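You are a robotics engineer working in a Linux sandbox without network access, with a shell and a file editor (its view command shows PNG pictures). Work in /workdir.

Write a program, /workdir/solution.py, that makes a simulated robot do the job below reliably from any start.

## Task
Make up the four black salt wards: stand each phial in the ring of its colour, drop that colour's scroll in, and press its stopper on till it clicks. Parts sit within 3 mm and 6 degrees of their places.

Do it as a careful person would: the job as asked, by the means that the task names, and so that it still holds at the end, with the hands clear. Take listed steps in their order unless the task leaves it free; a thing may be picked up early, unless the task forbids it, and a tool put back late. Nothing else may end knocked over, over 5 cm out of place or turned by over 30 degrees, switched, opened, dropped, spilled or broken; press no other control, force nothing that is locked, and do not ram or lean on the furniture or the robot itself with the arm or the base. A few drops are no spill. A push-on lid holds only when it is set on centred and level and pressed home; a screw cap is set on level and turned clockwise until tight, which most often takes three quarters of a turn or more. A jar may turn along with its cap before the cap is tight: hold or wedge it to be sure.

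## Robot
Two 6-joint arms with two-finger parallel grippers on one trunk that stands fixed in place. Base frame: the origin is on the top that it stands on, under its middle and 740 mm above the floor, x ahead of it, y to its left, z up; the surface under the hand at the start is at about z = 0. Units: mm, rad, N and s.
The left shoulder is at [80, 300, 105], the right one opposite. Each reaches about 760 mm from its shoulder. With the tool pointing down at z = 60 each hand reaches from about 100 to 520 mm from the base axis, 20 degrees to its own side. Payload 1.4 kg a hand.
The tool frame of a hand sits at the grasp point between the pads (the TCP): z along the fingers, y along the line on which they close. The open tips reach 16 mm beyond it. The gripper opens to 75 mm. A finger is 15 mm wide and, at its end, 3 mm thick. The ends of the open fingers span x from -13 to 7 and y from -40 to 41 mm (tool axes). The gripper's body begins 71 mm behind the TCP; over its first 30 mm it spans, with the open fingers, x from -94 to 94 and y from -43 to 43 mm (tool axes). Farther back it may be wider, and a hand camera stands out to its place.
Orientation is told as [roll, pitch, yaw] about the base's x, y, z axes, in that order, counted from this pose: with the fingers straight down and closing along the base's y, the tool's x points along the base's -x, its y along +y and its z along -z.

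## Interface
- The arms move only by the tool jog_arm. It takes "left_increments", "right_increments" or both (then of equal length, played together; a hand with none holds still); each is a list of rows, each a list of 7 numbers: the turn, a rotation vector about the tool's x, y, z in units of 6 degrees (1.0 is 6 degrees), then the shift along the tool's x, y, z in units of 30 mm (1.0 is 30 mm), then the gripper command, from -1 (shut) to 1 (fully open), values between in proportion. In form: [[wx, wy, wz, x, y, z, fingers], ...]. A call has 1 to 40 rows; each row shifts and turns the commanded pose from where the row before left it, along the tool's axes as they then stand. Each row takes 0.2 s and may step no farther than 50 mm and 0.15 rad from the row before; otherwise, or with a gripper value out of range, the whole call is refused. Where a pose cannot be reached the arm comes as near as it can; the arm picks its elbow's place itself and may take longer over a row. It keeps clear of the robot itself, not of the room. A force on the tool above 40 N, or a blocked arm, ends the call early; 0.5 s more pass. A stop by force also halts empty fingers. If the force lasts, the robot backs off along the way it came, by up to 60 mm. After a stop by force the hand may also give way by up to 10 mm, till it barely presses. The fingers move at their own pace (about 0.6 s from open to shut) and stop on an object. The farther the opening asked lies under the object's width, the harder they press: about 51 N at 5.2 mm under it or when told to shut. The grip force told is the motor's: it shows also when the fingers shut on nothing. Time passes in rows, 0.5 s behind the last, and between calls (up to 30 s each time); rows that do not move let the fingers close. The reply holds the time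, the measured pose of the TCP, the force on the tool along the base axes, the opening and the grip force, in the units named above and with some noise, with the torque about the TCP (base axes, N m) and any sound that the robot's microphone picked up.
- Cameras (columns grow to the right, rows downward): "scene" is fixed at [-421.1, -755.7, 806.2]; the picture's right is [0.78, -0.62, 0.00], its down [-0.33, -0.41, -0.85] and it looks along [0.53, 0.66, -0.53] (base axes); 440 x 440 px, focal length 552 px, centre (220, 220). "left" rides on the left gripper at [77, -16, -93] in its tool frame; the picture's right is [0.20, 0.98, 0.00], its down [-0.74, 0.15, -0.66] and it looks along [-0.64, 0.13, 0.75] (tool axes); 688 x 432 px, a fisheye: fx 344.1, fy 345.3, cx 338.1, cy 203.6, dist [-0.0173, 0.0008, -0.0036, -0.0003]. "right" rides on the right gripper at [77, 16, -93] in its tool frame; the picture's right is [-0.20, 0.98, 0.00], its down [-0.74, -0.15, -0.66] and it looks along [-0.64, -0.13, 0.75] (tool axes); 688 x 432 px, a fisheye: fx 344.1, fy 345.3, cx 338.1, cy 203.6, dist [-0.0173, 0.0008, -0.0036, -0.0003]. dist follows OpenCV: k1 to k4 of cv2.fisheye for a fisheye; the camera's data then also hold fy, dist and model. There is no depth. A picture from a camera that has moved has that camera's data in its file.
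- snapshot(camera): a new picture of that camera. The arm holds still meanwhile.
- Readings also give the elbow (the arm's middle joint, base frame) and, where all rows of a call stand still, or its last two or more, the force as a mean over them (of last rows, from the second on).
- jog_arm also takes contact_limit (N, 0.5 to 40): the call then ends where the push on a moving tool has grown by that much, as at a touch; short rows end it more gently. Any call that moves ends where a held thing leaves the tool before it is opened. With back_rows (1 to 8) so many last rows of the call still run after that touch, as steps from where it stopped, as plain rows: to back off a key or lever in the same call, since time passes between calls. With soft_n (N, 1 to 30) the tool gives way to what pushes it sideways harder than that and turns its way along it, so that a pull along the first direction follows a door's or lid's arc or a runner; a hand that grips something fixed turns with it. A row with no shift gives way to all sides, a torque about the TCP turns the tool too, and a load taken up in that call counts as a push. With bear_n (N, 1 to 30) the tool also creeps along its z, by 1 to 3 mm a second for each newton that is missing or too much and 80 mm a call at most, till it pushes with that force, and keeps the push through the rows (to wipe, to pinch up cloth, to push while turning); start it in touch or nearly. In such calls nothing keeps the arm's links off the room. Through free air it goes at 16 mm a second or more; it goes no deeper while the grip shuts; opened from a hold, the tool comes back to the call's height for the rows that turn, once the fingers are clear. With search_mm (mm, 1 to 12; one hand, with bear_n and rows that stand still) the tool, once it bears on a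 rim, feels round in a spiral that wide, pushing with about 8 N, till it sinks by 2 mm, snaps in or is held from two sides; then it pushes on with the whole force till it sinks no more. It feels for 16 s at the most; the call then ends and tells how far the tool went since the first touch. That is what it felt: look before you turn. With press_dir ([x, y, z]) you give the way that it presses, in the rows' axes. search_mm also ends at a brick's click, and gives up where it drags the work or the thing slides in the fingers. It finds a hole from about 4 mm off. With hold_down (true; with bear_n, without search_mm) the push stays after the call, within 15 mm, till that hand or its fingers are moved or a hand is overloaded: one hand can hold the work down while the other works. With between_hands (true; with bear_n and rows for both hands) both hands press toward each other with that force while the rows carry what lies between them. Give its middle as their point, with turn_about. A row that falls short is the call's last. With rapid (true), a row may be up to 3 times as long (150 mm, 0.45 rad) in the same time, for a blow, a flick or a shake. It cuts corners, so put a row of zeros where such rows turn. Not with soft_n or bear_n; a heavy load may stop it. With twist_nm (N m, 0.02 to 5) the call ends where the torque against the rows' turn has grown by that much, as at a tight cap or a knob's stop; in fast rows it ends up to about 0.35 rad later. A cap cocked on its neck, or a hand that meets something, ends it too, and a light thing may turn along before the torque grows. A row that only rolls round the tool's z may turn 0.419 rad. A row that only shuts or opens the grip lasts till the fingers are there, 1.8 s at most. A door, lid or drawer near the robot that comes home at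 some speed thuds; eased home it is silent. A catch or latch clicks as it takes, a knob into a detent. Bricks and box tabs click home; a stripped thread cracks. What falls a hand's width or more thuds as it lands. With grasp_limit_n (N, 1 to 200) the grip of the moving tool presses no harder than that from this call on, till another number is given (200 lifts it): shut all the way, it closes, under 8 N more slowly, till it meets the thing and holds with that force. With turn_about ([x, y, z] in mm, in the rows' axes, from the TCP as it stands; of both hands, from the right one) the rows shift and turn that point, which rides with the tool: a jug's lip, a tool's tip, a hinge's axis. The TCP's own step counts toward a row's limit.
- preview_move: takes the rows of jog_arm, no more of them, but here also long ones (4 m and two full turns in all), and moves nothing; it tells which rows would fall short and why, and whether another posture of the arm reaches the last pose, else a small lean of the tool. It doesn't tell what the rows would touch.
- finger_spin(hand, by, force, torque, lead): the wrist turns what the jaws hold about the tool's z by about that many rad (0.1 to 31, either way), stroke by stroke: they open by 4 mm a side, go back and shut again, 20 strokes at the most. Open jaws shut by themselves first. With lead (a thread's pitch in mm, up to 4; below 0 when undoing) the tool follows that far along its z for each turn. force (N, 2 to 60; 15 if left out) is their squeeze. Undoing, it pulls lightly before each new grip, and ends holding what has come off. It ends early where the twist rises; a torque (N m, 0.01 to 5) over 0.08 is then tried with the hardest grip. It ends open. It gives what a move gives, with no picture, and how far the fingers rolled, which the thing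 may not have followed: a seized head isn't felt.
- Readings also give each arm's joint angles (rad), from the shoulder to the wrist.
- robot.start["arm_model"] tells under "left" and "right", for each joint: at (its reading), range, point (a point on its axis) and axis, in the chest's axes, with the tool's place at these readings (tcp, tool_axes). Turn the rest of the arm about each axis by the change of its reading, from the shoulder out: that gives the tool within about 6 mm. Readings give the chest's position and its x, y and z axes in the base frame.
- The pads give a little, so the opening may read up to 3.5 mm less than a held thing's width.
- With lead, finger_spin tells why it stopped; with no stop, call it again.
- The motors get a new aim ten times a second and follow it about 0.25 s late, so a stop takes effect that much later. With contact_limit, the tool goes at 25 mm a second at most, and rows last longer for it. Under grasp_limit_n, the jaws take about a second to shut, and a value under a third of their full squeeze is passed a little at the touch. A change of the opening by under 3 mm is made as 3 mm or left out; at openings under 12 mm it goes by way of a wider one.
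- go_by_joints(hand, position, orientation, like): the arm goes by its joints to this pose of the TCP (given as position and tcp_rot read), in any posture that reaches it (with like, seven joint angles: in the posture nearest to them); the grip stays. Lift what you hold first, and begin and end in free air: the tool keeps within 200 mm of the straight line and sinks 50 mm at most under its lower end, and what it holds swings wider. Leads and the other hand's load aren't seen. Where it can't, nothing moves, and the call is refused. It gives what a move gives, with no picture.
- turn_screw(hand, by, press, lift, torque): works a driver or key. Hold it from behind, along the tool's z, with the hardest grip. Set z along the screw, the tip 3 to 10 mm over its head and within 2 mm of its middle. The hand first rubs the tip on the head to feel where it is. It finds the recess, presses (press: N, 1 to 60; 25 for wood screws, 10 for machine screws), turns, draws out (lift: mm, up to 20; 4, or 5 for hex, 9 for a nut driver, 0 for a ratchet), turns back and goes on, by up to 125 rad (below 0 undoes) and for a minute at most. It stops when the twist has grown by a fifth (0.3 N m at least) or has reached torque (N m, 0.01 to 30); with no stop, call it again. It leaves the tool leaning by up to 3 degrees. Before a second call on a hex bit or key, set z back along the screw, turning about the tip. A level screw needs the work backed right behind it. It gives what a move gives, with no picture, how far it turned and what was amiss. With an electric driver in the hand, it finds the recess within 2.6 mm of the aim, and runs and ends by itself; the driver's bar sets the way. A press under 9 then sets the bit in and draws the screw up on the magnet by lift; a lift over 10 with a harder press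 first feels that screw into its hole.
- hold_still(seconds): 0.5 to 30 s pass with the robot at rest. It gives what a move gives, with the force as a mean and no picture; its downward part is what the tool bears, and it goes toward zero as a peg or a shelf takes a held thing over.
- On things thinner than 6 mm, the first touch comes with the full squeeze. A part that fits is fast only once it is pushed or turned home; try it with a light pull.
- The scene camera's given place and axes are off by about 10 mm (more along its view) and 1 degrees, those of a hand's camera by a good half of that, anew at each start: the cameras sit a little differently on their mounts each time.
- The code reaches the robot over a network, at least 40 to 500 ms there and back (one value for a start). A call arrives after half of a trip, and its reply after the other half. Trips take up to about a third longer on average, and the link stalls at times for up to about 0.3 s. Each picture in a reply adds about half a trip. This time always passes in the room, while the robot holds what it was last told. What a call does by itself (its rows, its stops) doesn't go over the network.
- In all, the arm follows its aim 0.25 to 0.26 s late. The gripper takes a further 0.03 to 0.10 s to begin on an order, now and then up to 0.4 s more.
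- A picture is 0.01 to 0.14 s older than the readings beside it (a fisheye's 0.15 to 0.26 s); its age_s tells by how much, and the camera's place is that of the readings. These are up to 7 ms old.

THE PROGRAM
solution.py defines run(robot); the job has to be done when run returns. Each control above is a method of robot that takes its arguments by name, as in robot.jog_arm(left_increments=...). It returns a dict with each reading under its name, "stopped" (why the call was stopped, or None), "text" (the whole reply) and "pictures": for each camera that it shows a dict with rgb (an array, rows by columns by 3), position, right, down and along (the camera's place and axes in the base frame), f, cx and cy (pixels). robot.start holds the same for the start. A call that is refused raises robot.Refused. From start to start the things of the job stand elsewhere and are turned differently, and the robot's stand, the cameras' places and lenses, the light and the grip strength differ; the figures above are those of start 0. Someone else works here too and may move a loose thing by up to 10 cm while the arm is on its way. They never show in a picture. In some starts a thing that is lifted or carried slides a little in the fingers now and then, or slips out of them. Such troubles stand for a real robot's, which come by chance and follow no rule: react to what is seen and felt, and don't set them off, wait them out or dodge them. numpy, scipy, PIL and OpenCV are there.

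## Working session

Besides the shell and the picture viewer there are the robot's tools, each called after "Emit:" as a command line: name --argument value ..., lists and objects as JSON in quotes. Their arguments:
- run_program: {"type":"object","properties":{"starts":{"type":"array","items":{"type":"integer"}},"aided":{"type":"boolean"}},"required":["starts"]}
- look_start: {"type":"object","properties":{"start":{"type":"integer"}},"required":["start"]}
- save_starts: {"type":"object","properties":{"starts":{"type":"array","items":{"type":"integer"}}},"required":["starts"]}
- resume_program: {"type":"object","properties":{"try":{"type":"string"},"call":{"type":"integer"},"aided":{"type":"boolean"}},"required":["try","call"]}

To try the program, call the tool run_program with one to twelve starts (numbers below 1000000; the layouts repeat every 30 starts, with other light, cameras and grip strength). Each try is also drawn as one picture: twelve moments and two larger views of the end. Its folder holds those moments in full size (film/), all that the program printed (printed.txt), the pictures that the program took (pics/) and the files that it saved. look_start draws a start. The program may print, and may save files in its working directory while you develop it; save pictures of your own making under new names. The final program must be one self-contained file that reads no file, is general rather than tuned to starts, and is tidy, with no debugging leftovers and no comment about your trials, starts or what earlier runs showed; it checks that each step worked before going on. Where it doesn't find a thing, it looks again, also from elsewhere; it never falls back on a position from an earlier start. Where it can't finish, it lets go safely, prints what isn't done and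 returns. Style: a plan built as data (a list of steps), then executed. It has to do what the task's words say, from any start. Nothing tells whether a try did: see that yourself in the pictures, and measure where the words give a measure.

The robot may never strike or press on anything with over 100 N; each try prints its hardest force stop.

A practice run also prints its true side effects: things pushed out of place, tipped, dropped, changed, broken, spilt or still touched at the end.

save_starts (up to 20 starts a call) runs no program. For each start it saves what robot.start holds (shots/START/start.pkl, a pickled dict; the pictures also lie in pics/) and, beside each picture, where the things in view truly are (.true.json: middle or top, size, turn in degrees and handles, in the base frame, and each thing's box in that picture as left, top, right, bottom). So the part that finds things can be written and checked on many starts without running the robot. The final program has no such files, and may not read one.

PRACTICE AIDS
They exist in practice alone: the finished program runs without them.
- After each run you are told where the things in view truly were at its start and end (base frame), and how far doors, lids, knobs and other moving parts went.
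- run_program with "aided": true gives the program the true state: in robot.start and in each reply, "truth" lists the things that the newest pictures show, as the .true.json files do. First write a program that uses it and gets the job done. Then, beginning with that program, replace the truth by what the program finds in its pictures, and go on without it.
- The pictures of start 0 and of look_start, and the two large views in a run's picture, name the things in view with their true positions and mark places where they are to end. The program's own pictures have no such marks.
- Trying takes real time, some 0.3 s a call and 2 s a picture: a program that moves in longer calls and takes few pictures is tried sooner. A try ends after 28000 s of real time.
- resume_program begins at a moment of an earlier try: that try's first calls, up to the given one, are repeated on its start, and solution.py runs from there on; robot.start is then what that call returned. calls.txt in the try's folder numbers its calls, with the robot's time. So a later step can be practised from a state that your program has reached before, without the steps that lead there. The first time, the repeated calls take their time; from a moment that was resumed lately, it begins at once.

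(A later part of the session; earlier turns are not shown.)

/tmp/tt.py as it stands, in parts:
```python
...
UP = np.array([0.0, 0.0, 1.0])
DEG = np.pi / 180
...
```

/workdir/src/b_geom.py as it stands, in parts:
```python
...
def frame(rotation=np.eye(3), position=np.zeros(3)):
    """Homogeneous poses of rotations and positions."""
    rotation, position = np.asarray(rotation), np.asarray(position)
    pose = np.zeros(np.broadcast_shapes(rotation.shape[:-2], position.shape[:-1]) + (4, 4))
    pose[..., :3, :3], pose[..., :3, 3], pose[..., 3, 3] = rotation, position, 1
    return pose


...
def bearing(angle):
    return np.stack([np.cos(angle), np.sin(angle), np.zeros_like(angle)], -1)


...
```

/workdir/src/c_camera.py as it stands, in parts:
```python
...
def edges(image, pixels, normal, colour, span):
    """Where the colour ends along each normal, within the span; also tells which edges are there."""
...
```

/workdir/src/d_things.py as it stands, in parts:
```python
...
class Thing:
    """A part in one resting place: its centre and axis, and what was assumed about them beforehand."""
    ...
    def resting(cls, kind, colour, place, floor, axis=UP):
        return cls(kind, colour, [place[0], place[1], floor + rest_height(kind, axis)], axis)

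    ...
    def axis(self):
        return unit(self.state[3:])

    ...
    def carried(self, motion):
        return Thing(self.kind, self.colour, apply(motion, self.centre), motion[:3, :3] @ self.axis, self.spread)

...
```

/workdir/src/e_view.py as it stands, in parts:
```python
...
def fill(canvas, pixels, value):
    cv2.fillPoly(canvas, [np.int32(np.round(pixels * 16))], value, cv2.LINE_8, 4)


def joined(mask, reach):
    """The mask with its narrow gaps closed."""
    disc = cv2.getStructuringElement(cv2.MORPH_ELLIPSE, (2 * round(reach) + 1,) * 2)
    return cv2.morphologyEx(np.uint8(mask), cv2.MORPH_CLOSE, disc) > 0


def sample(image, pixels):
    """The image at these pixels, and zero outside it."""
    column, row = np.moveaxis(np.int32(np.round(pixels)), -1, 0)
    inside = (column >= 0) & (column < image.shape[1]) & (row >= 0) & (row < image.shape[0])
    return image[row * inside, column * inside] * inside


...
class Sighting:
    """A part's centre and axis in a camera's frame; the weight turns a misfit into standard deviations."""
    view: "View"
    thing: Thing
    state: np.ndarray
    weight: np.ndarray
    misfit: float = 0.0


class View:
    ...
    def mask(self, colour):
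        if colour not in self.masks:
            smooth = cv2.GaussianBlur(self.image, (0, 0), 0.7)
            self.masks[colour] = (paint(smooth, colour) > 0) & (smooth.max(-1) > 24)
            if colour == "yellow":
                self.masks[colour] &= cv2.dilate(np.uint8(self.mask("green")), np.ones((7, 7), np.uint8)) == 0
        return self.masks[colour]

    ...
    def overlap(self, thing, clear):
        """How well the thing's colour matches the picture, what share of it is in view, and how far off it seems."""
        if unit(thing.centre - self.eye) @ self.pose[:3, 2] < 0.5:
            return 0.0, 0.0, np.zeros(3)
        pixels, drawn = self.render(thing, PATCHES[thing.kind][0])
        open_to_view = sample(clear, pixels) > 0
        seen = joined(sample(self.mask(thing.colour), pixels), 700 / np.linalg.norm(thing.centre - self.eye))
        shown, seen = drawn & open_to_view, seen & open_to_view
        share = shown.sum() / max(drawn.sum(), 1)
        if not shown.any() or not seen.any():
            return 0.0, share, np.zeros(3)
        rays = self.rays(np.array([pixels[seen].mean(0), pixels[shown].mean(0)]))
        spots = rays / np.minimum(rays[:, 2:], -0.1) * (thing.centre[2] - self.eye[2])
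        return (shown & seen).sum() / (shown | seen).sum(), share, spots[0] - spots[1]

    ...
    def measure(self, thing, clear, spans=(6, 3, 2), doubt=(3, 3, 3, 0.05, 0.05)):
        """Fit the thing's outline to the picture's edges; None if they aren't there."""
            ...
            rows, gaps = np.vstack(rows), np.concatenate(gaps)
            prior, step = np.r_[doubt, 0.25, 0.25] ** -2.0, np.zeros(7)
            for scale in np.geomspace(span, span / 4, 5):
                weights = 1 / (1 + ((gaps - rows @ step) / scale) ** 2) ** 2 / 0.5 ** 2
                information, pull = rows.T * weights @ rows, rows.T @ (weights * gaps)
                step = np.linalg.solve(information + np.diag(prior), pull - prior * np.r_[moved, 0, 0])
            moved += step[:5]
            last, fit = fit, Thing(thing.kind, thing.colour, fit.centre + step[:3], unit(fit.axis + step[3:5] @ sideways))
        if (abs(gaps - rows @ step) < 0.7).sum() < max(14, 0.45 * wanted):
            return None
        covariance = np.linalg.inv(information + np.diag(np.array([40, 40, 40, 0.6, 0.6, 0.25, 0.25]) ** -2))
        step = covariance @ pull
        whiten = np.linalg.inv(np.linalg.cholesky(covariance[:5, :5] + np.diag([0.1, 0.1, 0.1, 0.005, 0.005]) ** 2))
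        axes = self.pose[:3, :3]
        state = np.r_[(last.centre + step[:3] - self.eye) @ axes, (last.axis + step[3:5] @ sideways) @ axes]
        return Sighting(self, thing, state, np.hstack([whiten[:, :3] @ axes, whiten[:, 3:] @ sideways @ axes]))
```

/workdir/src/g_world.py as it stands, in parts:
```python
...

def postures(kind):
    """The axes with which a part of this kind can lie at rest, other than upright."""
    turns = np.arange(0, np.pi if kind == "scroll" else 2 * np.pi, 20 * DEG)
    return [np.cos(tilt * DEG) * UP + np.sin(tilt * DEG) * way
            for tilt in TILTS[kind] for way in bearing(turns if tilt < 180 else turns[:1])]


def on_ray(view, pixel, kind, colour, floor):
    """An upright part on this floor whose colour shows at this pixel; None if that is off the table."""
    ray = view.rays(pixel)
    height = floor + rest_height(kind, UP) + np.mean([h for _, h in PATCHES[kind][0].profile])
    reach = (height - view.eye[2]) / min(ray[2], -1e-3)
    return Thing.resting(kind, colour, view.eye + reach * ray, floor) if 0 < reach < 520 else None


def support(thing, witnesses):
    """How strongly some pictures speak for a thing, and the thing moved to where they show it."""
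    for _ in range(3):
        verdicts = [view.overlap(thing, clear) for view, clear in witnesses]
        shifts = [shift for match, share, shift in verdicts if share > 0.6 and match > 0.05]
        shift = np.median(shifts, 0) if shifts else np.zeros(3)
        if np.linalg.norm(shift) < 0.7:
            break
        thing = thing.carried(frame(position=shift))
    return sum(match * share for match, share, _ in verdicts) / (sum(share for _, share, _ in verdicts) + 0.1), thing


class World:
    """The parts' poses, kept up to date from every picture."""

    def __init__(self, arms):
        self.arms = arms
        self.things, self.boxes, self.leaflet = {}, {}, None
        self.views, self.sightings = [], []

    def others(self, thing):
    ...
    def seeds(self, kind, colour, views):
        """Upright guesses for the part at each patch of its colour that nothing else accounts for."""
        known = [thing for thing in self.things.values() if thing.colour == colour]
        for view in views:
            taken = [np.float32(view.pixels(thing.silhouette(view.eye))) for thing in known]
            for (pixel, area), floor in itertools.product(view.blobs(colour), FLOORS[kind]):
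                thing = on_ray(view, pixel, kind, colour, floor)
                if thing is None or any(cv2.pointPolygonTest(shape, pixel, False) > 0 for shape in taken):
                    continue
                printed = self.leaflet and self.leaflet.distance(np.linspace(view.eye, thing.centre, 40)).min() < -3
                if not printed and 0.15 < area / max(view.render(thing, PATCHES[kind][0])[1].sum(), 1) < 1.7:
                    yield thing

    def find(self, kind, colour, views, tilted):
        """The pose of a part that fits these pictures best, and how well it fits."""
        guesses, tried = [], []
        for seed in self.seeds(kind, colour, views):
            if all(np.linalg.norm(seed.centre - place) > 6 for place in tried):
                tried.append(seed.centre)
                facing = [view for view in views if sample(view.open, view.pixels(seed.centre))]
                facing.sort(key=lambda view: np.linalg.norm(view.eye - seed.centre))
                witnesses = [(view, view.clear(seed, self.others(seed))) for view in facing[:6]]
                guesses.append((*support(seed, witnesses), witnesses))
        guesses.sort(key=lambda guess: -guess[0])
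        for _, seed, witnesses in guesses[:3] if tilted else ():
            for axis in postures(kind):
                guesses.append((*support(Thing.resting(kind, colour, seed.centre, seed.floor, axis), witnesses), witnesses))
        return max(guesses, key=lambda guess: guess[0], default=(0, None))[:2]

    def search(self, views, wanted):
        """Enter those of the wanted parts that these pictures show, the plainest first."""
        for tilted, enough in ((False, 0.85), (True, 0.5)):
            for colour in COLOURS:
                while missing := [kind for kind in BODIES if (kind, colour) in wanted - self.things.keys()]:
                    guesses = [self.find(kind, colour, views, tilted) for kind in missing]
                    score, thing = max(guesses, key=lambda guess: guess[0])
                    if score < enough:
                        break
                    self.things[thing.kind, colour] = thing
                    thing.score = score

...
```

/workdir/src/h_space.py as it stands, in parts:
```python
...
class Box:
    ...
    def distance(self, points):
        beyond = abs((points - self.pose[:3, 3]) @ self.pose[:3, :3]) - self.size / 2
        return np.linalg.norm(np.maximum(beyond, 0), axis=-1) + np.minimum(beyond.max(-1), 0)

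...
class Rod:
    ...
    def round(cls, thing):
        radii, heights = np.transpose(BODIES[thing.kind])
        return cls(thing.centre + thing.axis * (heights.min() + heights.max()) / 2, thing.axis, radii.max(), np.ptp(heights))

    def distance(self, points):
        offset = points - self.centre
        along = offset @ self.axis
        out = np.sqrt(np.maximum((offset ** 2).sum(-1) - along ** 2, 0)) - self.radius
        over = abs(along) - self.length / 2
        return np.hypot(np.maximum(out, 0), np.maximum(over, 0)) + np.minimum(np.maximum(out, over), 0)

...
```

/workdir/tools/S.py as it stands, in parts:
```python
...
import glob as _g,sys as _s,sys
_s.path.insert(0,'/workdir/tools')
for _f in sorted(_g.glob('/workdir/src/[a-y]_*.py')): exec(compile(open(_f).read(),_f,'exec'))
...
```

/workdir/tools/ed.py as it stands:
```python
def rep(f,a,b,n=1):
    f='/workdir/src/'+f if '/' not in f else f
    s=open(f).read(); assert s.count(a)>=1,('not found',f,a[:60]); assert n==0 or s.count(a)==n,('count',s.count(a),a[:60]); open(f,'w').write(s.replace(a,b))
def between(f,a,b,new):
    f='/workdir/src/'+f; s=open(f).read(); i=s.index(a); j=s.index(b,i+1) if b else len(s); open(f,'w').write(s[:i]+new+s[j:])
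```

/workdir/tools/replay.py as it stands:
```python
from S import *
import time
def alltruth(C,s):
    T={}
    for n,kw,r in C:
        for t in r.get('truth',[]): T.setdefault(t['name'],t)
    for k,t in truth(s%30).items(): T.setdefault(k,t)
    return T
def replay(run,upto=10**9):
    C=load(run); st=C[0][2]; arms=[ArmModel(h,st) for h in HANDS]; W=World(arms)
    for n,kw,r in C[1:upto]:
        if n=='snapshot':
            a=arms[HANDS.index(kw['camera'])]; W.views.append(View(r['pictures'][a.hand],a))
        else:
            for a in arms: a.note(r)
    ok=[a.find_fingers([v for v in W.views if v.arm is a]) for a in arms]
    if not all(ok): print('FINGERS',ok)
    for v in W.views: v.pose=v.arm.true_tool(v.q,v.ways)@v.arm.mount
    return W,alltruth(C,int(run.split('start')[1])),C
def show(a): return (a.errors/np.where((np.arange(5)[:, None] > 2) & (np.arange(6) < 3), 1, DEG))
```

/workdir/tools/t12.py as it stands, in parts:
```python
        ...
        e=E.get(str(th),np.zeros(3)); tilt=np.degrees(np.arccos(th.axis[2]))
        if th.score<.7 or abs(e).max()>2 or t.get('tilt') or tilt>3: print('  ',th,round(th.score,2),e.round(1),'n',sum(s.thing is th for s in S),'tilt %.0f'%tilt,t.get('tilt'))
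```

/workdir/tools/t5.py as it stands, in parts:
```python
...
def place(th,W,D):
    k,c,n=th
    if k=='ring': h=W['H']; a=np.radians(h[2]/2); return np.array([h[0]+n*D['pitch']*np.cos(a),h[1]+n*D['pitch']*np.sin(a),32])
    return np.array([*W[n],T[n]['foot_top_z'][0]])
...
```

View /workdir/v/a.png

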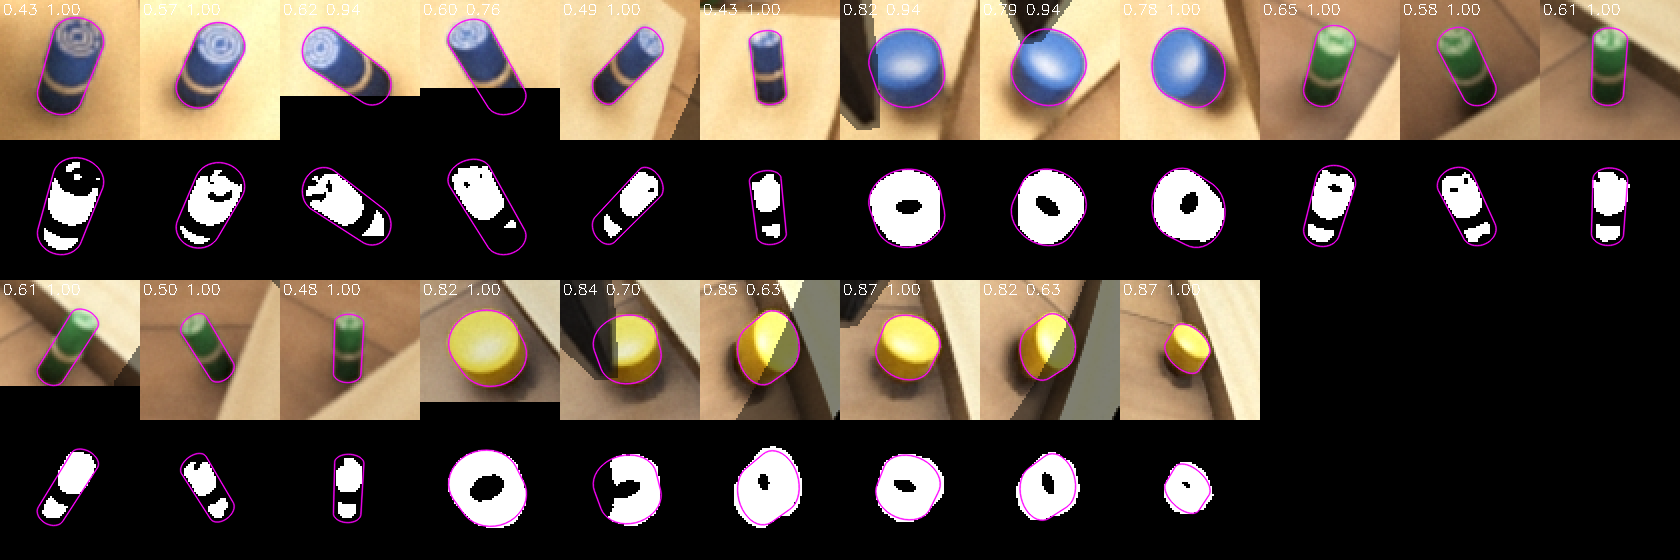

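```bash
cd /workdir/tools && cat > /tmp/e.py <<'EOF'
import sys; sys.path.insert(0,'/workdir/tools')
from ed import *
rep('e_view.py','''    weight: np.ndarray
    misfit''','''    weight: np.ndarray
    quality: float
    misfit''')
rep('e_view.py','''        if (abs(gaps - rows @ step) < 0.7).sum() < max(14, 0.45 * wanted):
''','''        quality = (abs(gaps - rows @ step) < 0.7).sum() / max(wanted, 30)
        if quality < 0.45:
''')
rep('e_view.py','sideways @ axes]))','sideways @ axes]), quality)')
rep('e_view.py','''        seen = joined(sample(self.mask(thing.colour), pixels), 700 / np.linalg.norm(thing.centre - self.eye))
''','''        seen = np.uint8(sample(self.mask(thing.colour), pixels))
        if thing.kind == "scroll" and (seen & drawn).any():
            fill(seen, cv2.convexHull(cv2.findNonZero(seen & drawn))[:, 0], 1)
        seen = joined(seen, 700 / np.linalg.norm(thing.centre - self.eye))
''')
between('g_world.py','def support(','class World','''def support(thing, witnesses):
    """How well a thing's colour matches some pictures, and the thing moved to where they show it."""
    for _ in range(3):
        verdicts = [view.overlap(thing, clear) for view, clear in witnesses]
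        shifts = [shift for match, share, shift in verdicts if share > 0.6 and match > 0.05]
        shift = np.median(shifts, 0) if shifts else np.zeros(3)
        if np.linalg.norm(shift) < 0.7:
            break
        thing = thing.carried(frame(position=shift))
    return sum(match * share for match, share, _ in verdicts) / (sum(share for _, share, _ in verdicts) + 0.1), thing


def sharpness(thing, witnesses):
    """How much of a thing's outline these pictures show as edges."""
    shares = np.array([view.overlap(thing, clear)[1] for view, clear in witnesses])
    sightings = [view.measure(thing, clear, (4, 2.5, 2), (2, 2, 2, 0.08, 0.08)) for view, clear in witnesses]
    return shares @ [sighting.quality if sighting else 0 for sighting in sightings] / (shares.sum() + 0.1)


''')
between('g_world.py','        guesses.sort(key','    def search(','''        finalists = sorted(guesses, key=lambda guess: -guess[0])[:3]
        for tilt in TILTS[kind] if tilted and guesses else ():
            others = [(*support(Thing.resting(kind, colour, seed.centre, seed.floor, axis), witnesses), witnesses)
                      for _, seed, witnesses in finalists[:3] for axis in postures(kind, tilt)]
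            finalists += sorted(others, key=lambda guess: -guess[0])[:2]
        verdicts = [((match + sharpness(thing, witnesses)) / 2, thing) for match, thing, witnesses in finalists if match > 0.3]
        if DEBUG and verdicts: print('      ',kind,colour,[(round(float(m),2),round(float(sharpness(t,w)),2),round(np.degrees(np.arccos(t.axis[2]))),round(t.floor)) for m,t,w in finalists if m>.3])
        return max(verdicts, key=lambda verdict: verdict[0], default=(0, None))

''')
between('g_world.py','def postures(','def on_ray','''DEBUG=0
def postures(kind, tilt):
    """The axes of a part that lies with this tilt."""
    turns = np.arange(0, np.pi if kind == "scroll" else 2 * np.pi, 20 * DEG)
    return np.cos(tilt * DEG) * UP + np.sin(tilt * DEG) * bearing(turns if tilt < 180 else turns[:1])


''')
rep('g_world.py','((False, 0.85), (True, 0.5))','((False, 0.78), (True, 0.45))')
EOF
python3 /tmp/e.py; sed -i 's/^DEBUG=0/DEBUG=1/' ../src/g_world.py; sed -i 's/abs(e).max()>2 /abs(e).max()>(2.5 if k[0]!="phial" else 6) /' t12.py
(OMP_NUM_THREADS=1 python3 t12.py 007_start95  007_start102 > /tmp/a.txt 2>&1 &  OMP_NUM_THREADS=1 python3 t12.py 007_start103 007_start107  > /tmp/b.txt 2>&1; wait); cat /tmp/a.txt /tmp/b.txt | grep -v "ring\|^       phial" | cut -c1-250
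```

```text
       scroll red [(0.87, 0.78, 0, 18), (0.87, 0.76, 0, 18), (0.57, 0.0, 0, 0)]
       stopper red [(0.87, 0.94, 0, 0), (0.67, 0.93, 0, 18), (0.67, 0.93, 0, 18)]
       scroll red [(0.87, 0.78, 0, 18), (0.87, 0.76, 0, 18), (0.54, 0.0, 0, 18)]
       scroll red [(0.87, 0.78, 0, 18), (0.87, 0.76, 0, 18), (0.52, 0.0, 0, 0)]
       scroll red [(0.87, 0.78, 0, 18), (0.87, 0.76, 0, 18), (0.52, 0.0, 0, 0)]
       scroll green [(0.69, 0.76, 0, 0), (0.55, 0.0, 0, 0), (0.54, 0.0, 0, 18)]
       stopper green [(0.46, 0.59, 0, 18), (0.45, 0.58, 0, 18), (0.45, 0.59, 0, 18)]
       scroll green [(0.69, 0.76, 0, 0), (0.49, 0.47, 0, 18), (0.48, 0.46, 0, 18)]
       stopper green [(0.46, 0.59, 0, 18), (0.45, 0.58, 0, 18), (0.45, 0.59, 0, 18)]
       scroll blue [(0.68, 0.67, 0, 18), (0.67, 0.67, 0, 18), (0.67, 0.67, 0, 18)]
       stopper blue [(0.78, 0.91, 0, 18), (0.72, 0.8, 0, 18), (0.54, 0.71, 0, 0)]
       scroll blue [(0.68, 0.67, 0, 18), (0.67, 0.67, 0, 18), (0.67, 0.67, 0, 18)]
       stopper blue [(0.78, 0.91, 0, 18), (0.72, 0.8, 0, 18), (0.54, 0.71, 0, 0)]
       scroll blue [(0.68, 0.67, 0, 18), (0.67, 0.67, 0, 18), (0.67, 0.67, 0, 18)]
       scroll yellow [(0.85, 0.8, 0, 18), (0.61, 0.1, 0, 0), (0.56, 0.0, 0, 0)]
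       stopper yellow [(0.86, 0.94, 0, 0), (0.59, 0.71, 0, 18), (0.57, 0.6, 0, 18)]
       scroll yellow [(0.85, 0.8, 0, 18), (0.61, 0.1, 0, 0), (0.42, 0.09, 0, 18)]
       stopper yellow [(0.86, 0.94, 0, 0), (0.59, 0.71, 0, 18), (0.57, 0.6, 0, 18)]
       scroll yellow [(0.85, 0.8, 0, 18), (0.4, 0.0, 0, 18), (0.4, 0.0, 0, 18)]
       scroll yellow [(0.85, 0.8, 0, 18), (0.33, 0.18, 0, 0), (0.33, 0.18, 0, 0)]
       scroll green [(0.69, 0.76, 0, 0), (0.49, 0.47, 0, 18), (0.48, 0.46, 0, 18), (0.56, 0.42, 90, 18), (0.56, 0.41, 90, 18)]
       stopper green [(0.46, 0.59, 0, 18), (0.45, 0.58, 0, 18), (0.45, 0.59, 0, 18), (0.49, 0.0, 63, 18), (0.49, 0.0, 63, 18), (0.47, 0.18, 90, 18), (0.47, 0.1, 90, 18), (0.52, 0.54, 131, 18), (0.52, 0.57, 131, 18), (0.35, 0.4, 180, 18), (0.35, 0.41,
       stopper green [(0.46, 0.59, 0, 18), (0.45, 0.58, 0, 18), (0.45, 0.59, 0, 18), (0.49, 0.0, 63, 18), (0.49, 0.0, 63, 18), (0.47, 0.18, 90, 18), (0.47, 0.1, 90, 18), (0.52, 0.54, 131, 18), (0.52, 0.57, 131, 18), (0.35, 0.4, 180, 18), (0.35, 0.41,
       scroll blue [(0.68, 0.67, 0, 18), (0.67, 0.67, 0, 18), (0.67, 0.67, 0, 18), (0.42, 0.07, 90, 18), (0.42, 0.08, 90, 18)]
       scroll blue [(0.68, 0.67, 0, 18), (0.67, 0.67, 0, 18), (0.67, 0.67, 0, 18), (0.42, 0.07, 90, 18), (0.42, 0.08, 90, 18)]
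007_start95 4.0s 18.2s 1.1s 107 misfit [1.59 3.35 6.04] gauge [-1.9   0.86 -0.01]
     phial board [1.1  2.86] -0.0;     stopper board [ 0.1  -0.14] -0.5;    leaflet foot [9.59 4.17] 1.0;
   green phial 0.7 [0.  2.8 0. ] n 4 tilt 0 0
   blue scroll 0.67 [-0.1 -0.2  0.2] n 10 tilt 1 0
  MISSING ('stopper', 'green') {'name': 'green stopper', 'centre': [509.0, -124.0, 16.0], 'size': [27.0, 27.0, 23.0], 'yaw': -101.0, 'tilt': 131, 'foot_top_z': [-3.0, 36.0]}
       scroll red [(0.72, 0.81, 0, 0), (0.52, 0.0, 0, 18), (0.48, 0.0, 0, 18)]
       stopper red [(0.55, 0.52, 0, 18), (0.55, 0.44, 0, 18), (0.55, 0.44, 0, 18)]
       scroll red [(0.72, 0.81, 0, 0), (0.52, 0.0, 0, 18), (0.48, 0.0, 0, 18)]
       stopper red [(0.52, 0.0, 0, 0), (0.52, 0.08, 0, 0), (0.48, 0.0, 0, 0)]
       scroll red [(0.72, 0.81, 0, 0), (0.43, 0.0, 0, 0), (0.42, 0.0, 0, 0)]
       stopper red [(0.52, 0.0, 0, 0), (0.52, 0.08, 0, 0), (0.48, 0.0, 0, 0)]
       scroll green [(0.83, 0.85, 0, 18), (0.51, 0.0, 0, 0), (0.5, 0.47, 0, 0)]
       stopper green [(0.87, 0.98, 0, 0), (0.56, 0.95, 0, 18), (0.56, 0.95, 0, 18)]
       scroll green [(0.83, 0.85, 0, 18), (0.5, 0.47, 0, 0), (0.48, 0.0, 0, 0)]
       scroll blue [(0.83, 0.83, 0, 0), (0.5, 0.0, 0, 0), (0.49, 0.0, 0, 18)]
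       stopper blue [(0.8, 0.91, 0, 0), (0.79, 0.95, 0, 0), (0.58, 0.69, 0, 18)]
       scroll blue [(0.83, 0.83, 0, 0), (0.5, 0.0, 0, 0), (0.49, 0.0, 0, 18)]
       scroll yellow [(0.83, 0.73, 0, 18), (0.6, 0.08, 0, 0), (0.53, 0.15, 0, 0)]
       stopper yellow [(0.81, 0.89, 0, 0), (0.75, 0.87, 0, 0), (0.57, 0.67, 0, 18)]
       scroll yellow [(0.83, 0.73, 0, 18), (0.6, 0.08, 0, 0), (0.53, 0.15, 0, 0)]
       stopper yellow [(0.81, 0.89, 0, 0), (0.75, 0.87, 0, 0), (0.57, 0.67, 0, 18)]
       scroll yellow [(0.83, 0.73, 0, 18), (0.51, 0.51, 0, 0), (0.51, 0.5, 0, 0)]
       scroll red [(0.72, 0.81, 0, 0), (0.45, 0.0, 0, 0), (0.45, 0.0, 0, 0), (0.64, 0.68, 90, 0), (0.64, 0.67, 90, 0)]
       stopper red [(0.59, 0.22, 0, 0), (0.59, 0.12, 0, 0), (0.48, 0.0, 0, 0), (0.84, 0.86, 63, 0), (0.83, 0.84, 63, 0), (0.65, 0.76, 90, 0), (0.65, 0.56, 90, 0), (0.76, 0.54, 131, 0), (0.76, 0.53, 131, 0), (0.39, 0.0, 180, 0), (0.38, 0.0, 180, 0)]
       scroll red [(0.72, 0.81, 0, 0), (0.35, 0.36, 0, 18), (0.35, 0.36, 0, 18), (0.55, 0.44, 90, 18), (0.55, 0.45, 90, 18)]
007_start102 3.9s 15.8s 1.2s 105 misfit [1.28 3.02 6.54] gauge [-2.08  0.45  0.9 ]
     phial board [-2.08  1.45] -1.0;     stopper board [-2.08 -2.55] 1.5;    leaflet foot [-0.58 -1.55] 0.0;
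   yellow phial 0.7 [-0.9  1.6 -0.2] n 4 tilt 0 0
   red stopper 0.85 [-0.1 -2.   0.4] n 5 tilt 61 63
       scroll red [(0.85, 0.8, 0, 18), (0.56, 0.0, 0, 0), (0.45, 0.0, 0, 0)]
       stopper red [(0.9, 0.96, 0, 0), (0.58, 0.61, 0, 18), (0.57, 0.61, 0, 18)]
       scroll red [(0.85, 0.8, 0, 18), (0.45, 0.0, 0, 0), (0.45, 0.0, 0, 0)]
       scroll red [(0.85, 0.8, 0, 18), (0.44, 0.0, 0, 18), (0.44, 0.0, 0, 18)]
       scroll red [(0.85, 0.8, 0, 18), (0.37, 0.42, 0, 0), (0.33, 0.38, 0, 0)]
       scroll green [(0.54, 0.68, 0, 0), (0.5, 0.0, 0, 0), (0.5, 0.0, 0, 0)]
       stopper green [(0.49, 0.24, 0, 18), (0.48, 0.24, 0, 18), (0.48, 0.25, 0, 18)]
       scroll green [(0.54, 0.68, 0, 0), (0.41, 0.0, 0, 18), (0.41, 0.0, 0, 18)]
       stopper green [(0.49, 0.24, 0, 18), (0.48, 0.24, 0, 18), (0.48, 0.25, 0, 18)]
       scroll green [(0.54, 0.68, 0, 0), (0.33, 0.0, 0, 18)]
       scroll blue [(0.7, 0.7, 0, 18), (0.56, 0.05, 0, 0), (0.55, 0.05, 0, 0)]
       stopper blue [(0.8, 0.91, 0, 0), (0.79, 0.91, 0, 0), (0.57, 0.91, 0, 18)]
       scroll blue [(0.7, 0.7, 0, 18), (0.56, 0.05, 0, 0), (0.55, 0.05, 0, 0)]
       stopper blue [(0.8, 0.91, 0, 0), (0.79, 0.91, 0, 0), (0.57, 0.91, 0, 18)]
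       scroll blue [(0.7, 0.7, 0, 18), (0.49, 0.35, 0, 0), (0.49, 0.36, 0, 0)]
       scroll blue [(0.7, 0.7, 0, 18), (0.49, 0.35, 0, 0), (0.49, 0.36, 0, 0)]
       scroll yellow [(0.89, 0.88, 0, 0), (0.56, 0.55, 0, 18), (0.56, 0.55, 0, 18)]
       stopper yellow [(0.9, 0.9, 0, 18), (0.89, 0.92, 0, 18), (0.6, 0.0, 0, 0)]
       scroll yellow [(0.89, 0.88, 0, 0), (0.56, 0.55, 0, 18), (0.56, 0.55, 0, 18)]
       scroll yellow [(0.89, 0.88, 0, 0), (0.56, 0.55, 0, 18), (0.56, 0.55, 0, 18)]
       scroll green [(0.54, 0.7, 0, 0), (0.33, 0.0, 0, 18), (0.44, 0.61, 90, 18), (0.42, 0.69, 90, 18)]
       stopper green [(0.3, 0.0, 63, 0), (0.37, 0.21, 131, 0), (0.37, 0.29, 131, 0), (0.56, 0.77, 180, 0), (0.53, 0.79, 180, 0)]
       scroll green [(0.54, 0.7, 0, 0), (0.33, 0.0, 0, 18), (0.44, 0.61, 90, 18), (0.42, 0.69, 90, 18)]
       scroll blue [(0.7, 0.7, 0, 18), (0.49, 0.35, 0, 0), (0.49, 0.36, 0, 0), (0.51, 0.27, 90, 18), (0.5, 0.31, 90, 18)]
007_start103 4.0s 15.4s 1.2s 108 misfit [1.47 3.18 5.38] gauge [-1.15 -0.9   0.27]
     phial board [ 1.85 -0.9 ] -0.5;     stopper board [-1.15 -0.9 ] 1.0;    leaflet foot [ 6.33 -7.22] 0.0;
   green scroll 0.62 [-0.  -0.7 -0.3] n 4 tilt 1 0
   green stopper 0.67 [-0.7  0.3 -1. ] n 4 tilt 179 180
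       scroll red [(0.87, 0.66, 0, 0), (0.59, 0.15, 0, 0), (0.51, 0.0, 0, 18)]
       stopper red [(0.9, 0.85, 0, 0), (0.62, 0.83, 0, 18), (0.61, 0.82, 0, 18)]
       scroll red [(0.87, 0.66, 0, 0), (0.59, 0.15, 0, 0), (0.5, 0.25, 0, 18)]
       stopper red [(0.9, 0.85, 0, 0), (0.62, 0.83, 0, 18), (0.61, 0.82, 0, 18)]
       scroll red [(0.87, 0.66, 0, 0), (0.48, 0.37, 0, 18), (0.45, 0.34, 0, 18)]
       scroll red [(0.87, 0.66, 0, 0), (0.48, 0.37, 0, 18), (0.45, 0.34, 0, 18)]
       scroll green [(0.62, 0.5, 0, 0), (0.49, 0.0, 0, 18), (0.47, 0.0, 0, 18)]
       stopper green [(0.71, 0.31, 0, 0), (0.52, 0.09, 0, 0), (0.5, 0.55, 0, 18)]
       scroll green [(0.62, 0.5, 0, 0), (0.39, 0.0, 0, 18), (0.39, 0.0, 0, 0)]
       stopper green [(0.71, 0.31, 0, 0), (0.52, 0.09, 0, 0), (0.5, 0.55, 0, 18)]
       scroll blue [(0.76, 0.84, 0, 18), (0.59, 0.4, 0, 0), (0.58, 0.4, 0, 0)]
       stopper blue [(0.67, 0.94, 0, 0), (0.46, 0.0, 0, 18), (0.38, 0.0, 0, 0)]
       scroll blue [(0.76, 0.84, 0, 18), (0.59, 0.4, 0, 0), (0.58, 0.4, 0, 0)]
       stopper blue [(0.67, 0.94, 0, 0), (0.46, 0.0, 0, 18), (0.38, 0.0, 0, 0)]
       scroll blue [(0.76, 0.84, 0, 18), (0.59, 0.4, 0, 0), (0.58, 0.4, 0, 0)]
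       scroll yellow [(0.89, 0.75, 0, 18), (0.72, 0.64, 0, 0), (0.57, 0.57, 0, 0)]
       stopper yellow [(0.67, 0.23, 0, 0), (0.57, 0.0, 0, 18), (0.47, 0.0, 0, 18)]
       scroll yellow [(0.89, 0.75, 0, 18), (0.72, 0.64, 0, 0), (0.57, 0.57, 0, 0)]
       stopper yellow [(0.67, 0.23, 0, 0), (0.57, 0.0, 0, 18), (0.47, 0.0, 0, 18)]
       stopper yellow [(0.67, 0.23, 0, 0), (0.47, 0.0, 0, 18), (0.47, 0.0, 0, 18)]
       stopper yellow [(0.67, 0.23, 0, 0), (0.47, 0.0, 0, 18), (0.47, 0.0, 0, 18)]
       scroll red [(0.87, 0.66, 0, 0), (0.48, 0.37, 0, 18), (0.45, 0.34, 0, 18), (0.49, 0.24, 90, 0), (0.49, 0.23, 90, 0)]
       scroll green [(0.62, 0.5, 0, 0), (0.39, 0.0, 0, 18), (0.39, 0.0, 0, 0), (0.78, 0.74, 90, 0), (0.66, 0.74, 90, 0)]
       stopper green [(0.71, 0.31, 0, 0), (0.52, 0.09, 0, 0), (0.5, 0.55, 0, 18), (0.88, 0.97, 63, 0), (0.79, 0.97, 63, 0), (0.76, 0.79, 90, 0), (0.75, 0.9, 90, 0), (0.66, 0.51, 131, 0), (0.63, 0.46, 131, 18), (0.41, 0.0, 180, 0), (0.36, 0.29, 180, 1
       scroll green [(0.39, 0.0, 0, 18), (0.39, 0.0, 0, 0), (0.38, 0.0, 0, 0), (0.81, 0.79, 90, 0), (0.78, 0.74, 90, 0)]
       stopper yellow [(0.67, 0.23, 0, 0), (0.47, 0.0, 0, 18), (0.47, 0.0, 0, 18), (0.76, 0.75, 63, 0), (0.75, 0.83, 63, 0), (0.81, 0.89, 90, 0), (0.81, 0.89, 90, 0), (0.57, 0.21, 131, 0), (0.57, 0.12, 131, 0), (0.32, 0.0, 180, 18), (0.32, 0.0, 180, 
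007_start107 3.8s 17.2s 1.2s 110 misfit [1.82 3.99 9.73] gauge [-1.33  1.38 -0.37]
     phial board [0.67 2.38] 0.0;     stopper board [ 2.67 -2.62] -0.5;    leaflet foot [ 7.16 -0.94] 1.0;
   green scroll 0.8 [-0.3 -0.3  0.9] n 5 tilt 82 90
   green stopper 0.92 [ 0.4  0.3 -0.3] n 6 tilt 65 63
   yellow stopper 0.85 [-0.1  0.6  0.4] n 7 tilt 90 90
```

```bash
cd /workdir/tools && cat > /tmp/e.py <<'EOF'
import sys; sys.path.insert(0,'/workdir/tools')
from ed import *
rep('g_world.py','''                printed = self.leaflet and self.leaflet.distance(np.linspace(view.eye, thing.centre, 40)).min() < -3
                if not printed and 0.15 < area''','''                printed = self.leaflet and self.leaflet.distance(np.linspace(view.eye, thing.centre, 40)).min() < -12
                if not printed and 0.1 < area''')
rep('g_world.py','''        finalists = sorted(guesses, key=lambda guess: -guess[0])[:3]
        for tilt in TILTS[kind] if tilted and guesses else ():
            others = [(*support(Thing.resting(kind, colour, seed.centre, seed.floor, axis), witnesses), witnesses)
                      for _, seed, witnesses in finalists[:3] for axis in postures(kind, tilt)]
            finalists += sorted(others, key=lambda guess: -guess[0])[:2]
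''','''        finalists = upright = distinct(guesses, 4)
        for tilt in TILTS[kind] if tilted else ():
            guesses = [(*support(Thing.resting(kind, colour, seed.centre, seed.floor, axis), witnesses), witnesses)
                       for _, seed, witnesses in upright for axis in postures(kind, tilt)]
            finalists = finalists + distinct(guesses, 2)
''')
rep('g_world.py','''class World:''','''def distinct(guesses, count):
    """The best guesses, each (score, thing, ...), that differ in their place."""
    kept = []
    for guess in sorted(guesses, key=lambda guess: -guess[0]):
        if all(np.linalg.norm(guess[1].centre - other[1].centre) > 8 for other in kept):
            kept.append(guess)
    return kept[:count]


class World:''')
EOF
python3 /tmp/e.py; OMP_NUM_THREADS=1 python3 t12.py 007_start95 | grep -v "^       [rp]\|^       scroll" | grep "green\|007" | cut -c1-350;  sed -i 's/^DEBUG=1/DEBUG=0/' ../src/g_world.py
```

```text
       stopper green [(0.46, 0.58, 0, 18), (0.37, 0.0, 0, 0), (0.36, 0.24, 0, 0), (0.34, 0.0, 0, 18)]
       stopper green [(0.46, 0.58, 0, 18), (0.37, 0.0, 0, 0), (0.36, 0.24, 0, 0), (0.34, 0.0, 0, 18)]
       stopper green [(0.46, 0.58, 0, 18), (0.37, 0.0, 0, 0), (0.36, 0.24, 0, 0), (0.34, 0.0, 0, 18), (0.49, 0.0, 63, 18), (0.45, 0.23, 63, 0), (0.52, 0.29, 90, 0), (0.47, 0.18, 90, 18), (0.52, 0.55, 131, 18), (0.38, 0.32, 131, 0), (0.35, 0.41, 180, 18)]
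       stopper green [(0.46, 0.58, 0, 18), (0.36, 0.24, 0, 0), (0.49, 0.0, 63, 18), (0.37, 0.2, 63, 0), (0.47, 0.18, 90, 18), (0.37, 0.0, 90, 0), (0.52, 0.55, 131, 18), (0.38, 0.32, 131, 0), (0.35, 0.41, 180, 18)]
007_start95 4.1s 19.3s 1.2s 107 misfit [1.65 3.33 5.91] gauge [-1.92  0.95 -0.02]
   green phial 0.7 [0.1 3.  0. ] n 4 tilt 0 0
  MISSING ('stopper', 'green') {'name': 'green stopper', 'centre': [509.0, -124.0, 16.0], 'size': [27.0, 27.0, 23.0], 'yaw': -101.0, 'tilt': 131, 'foot_top_z': [-3.0, 36.0]}
```

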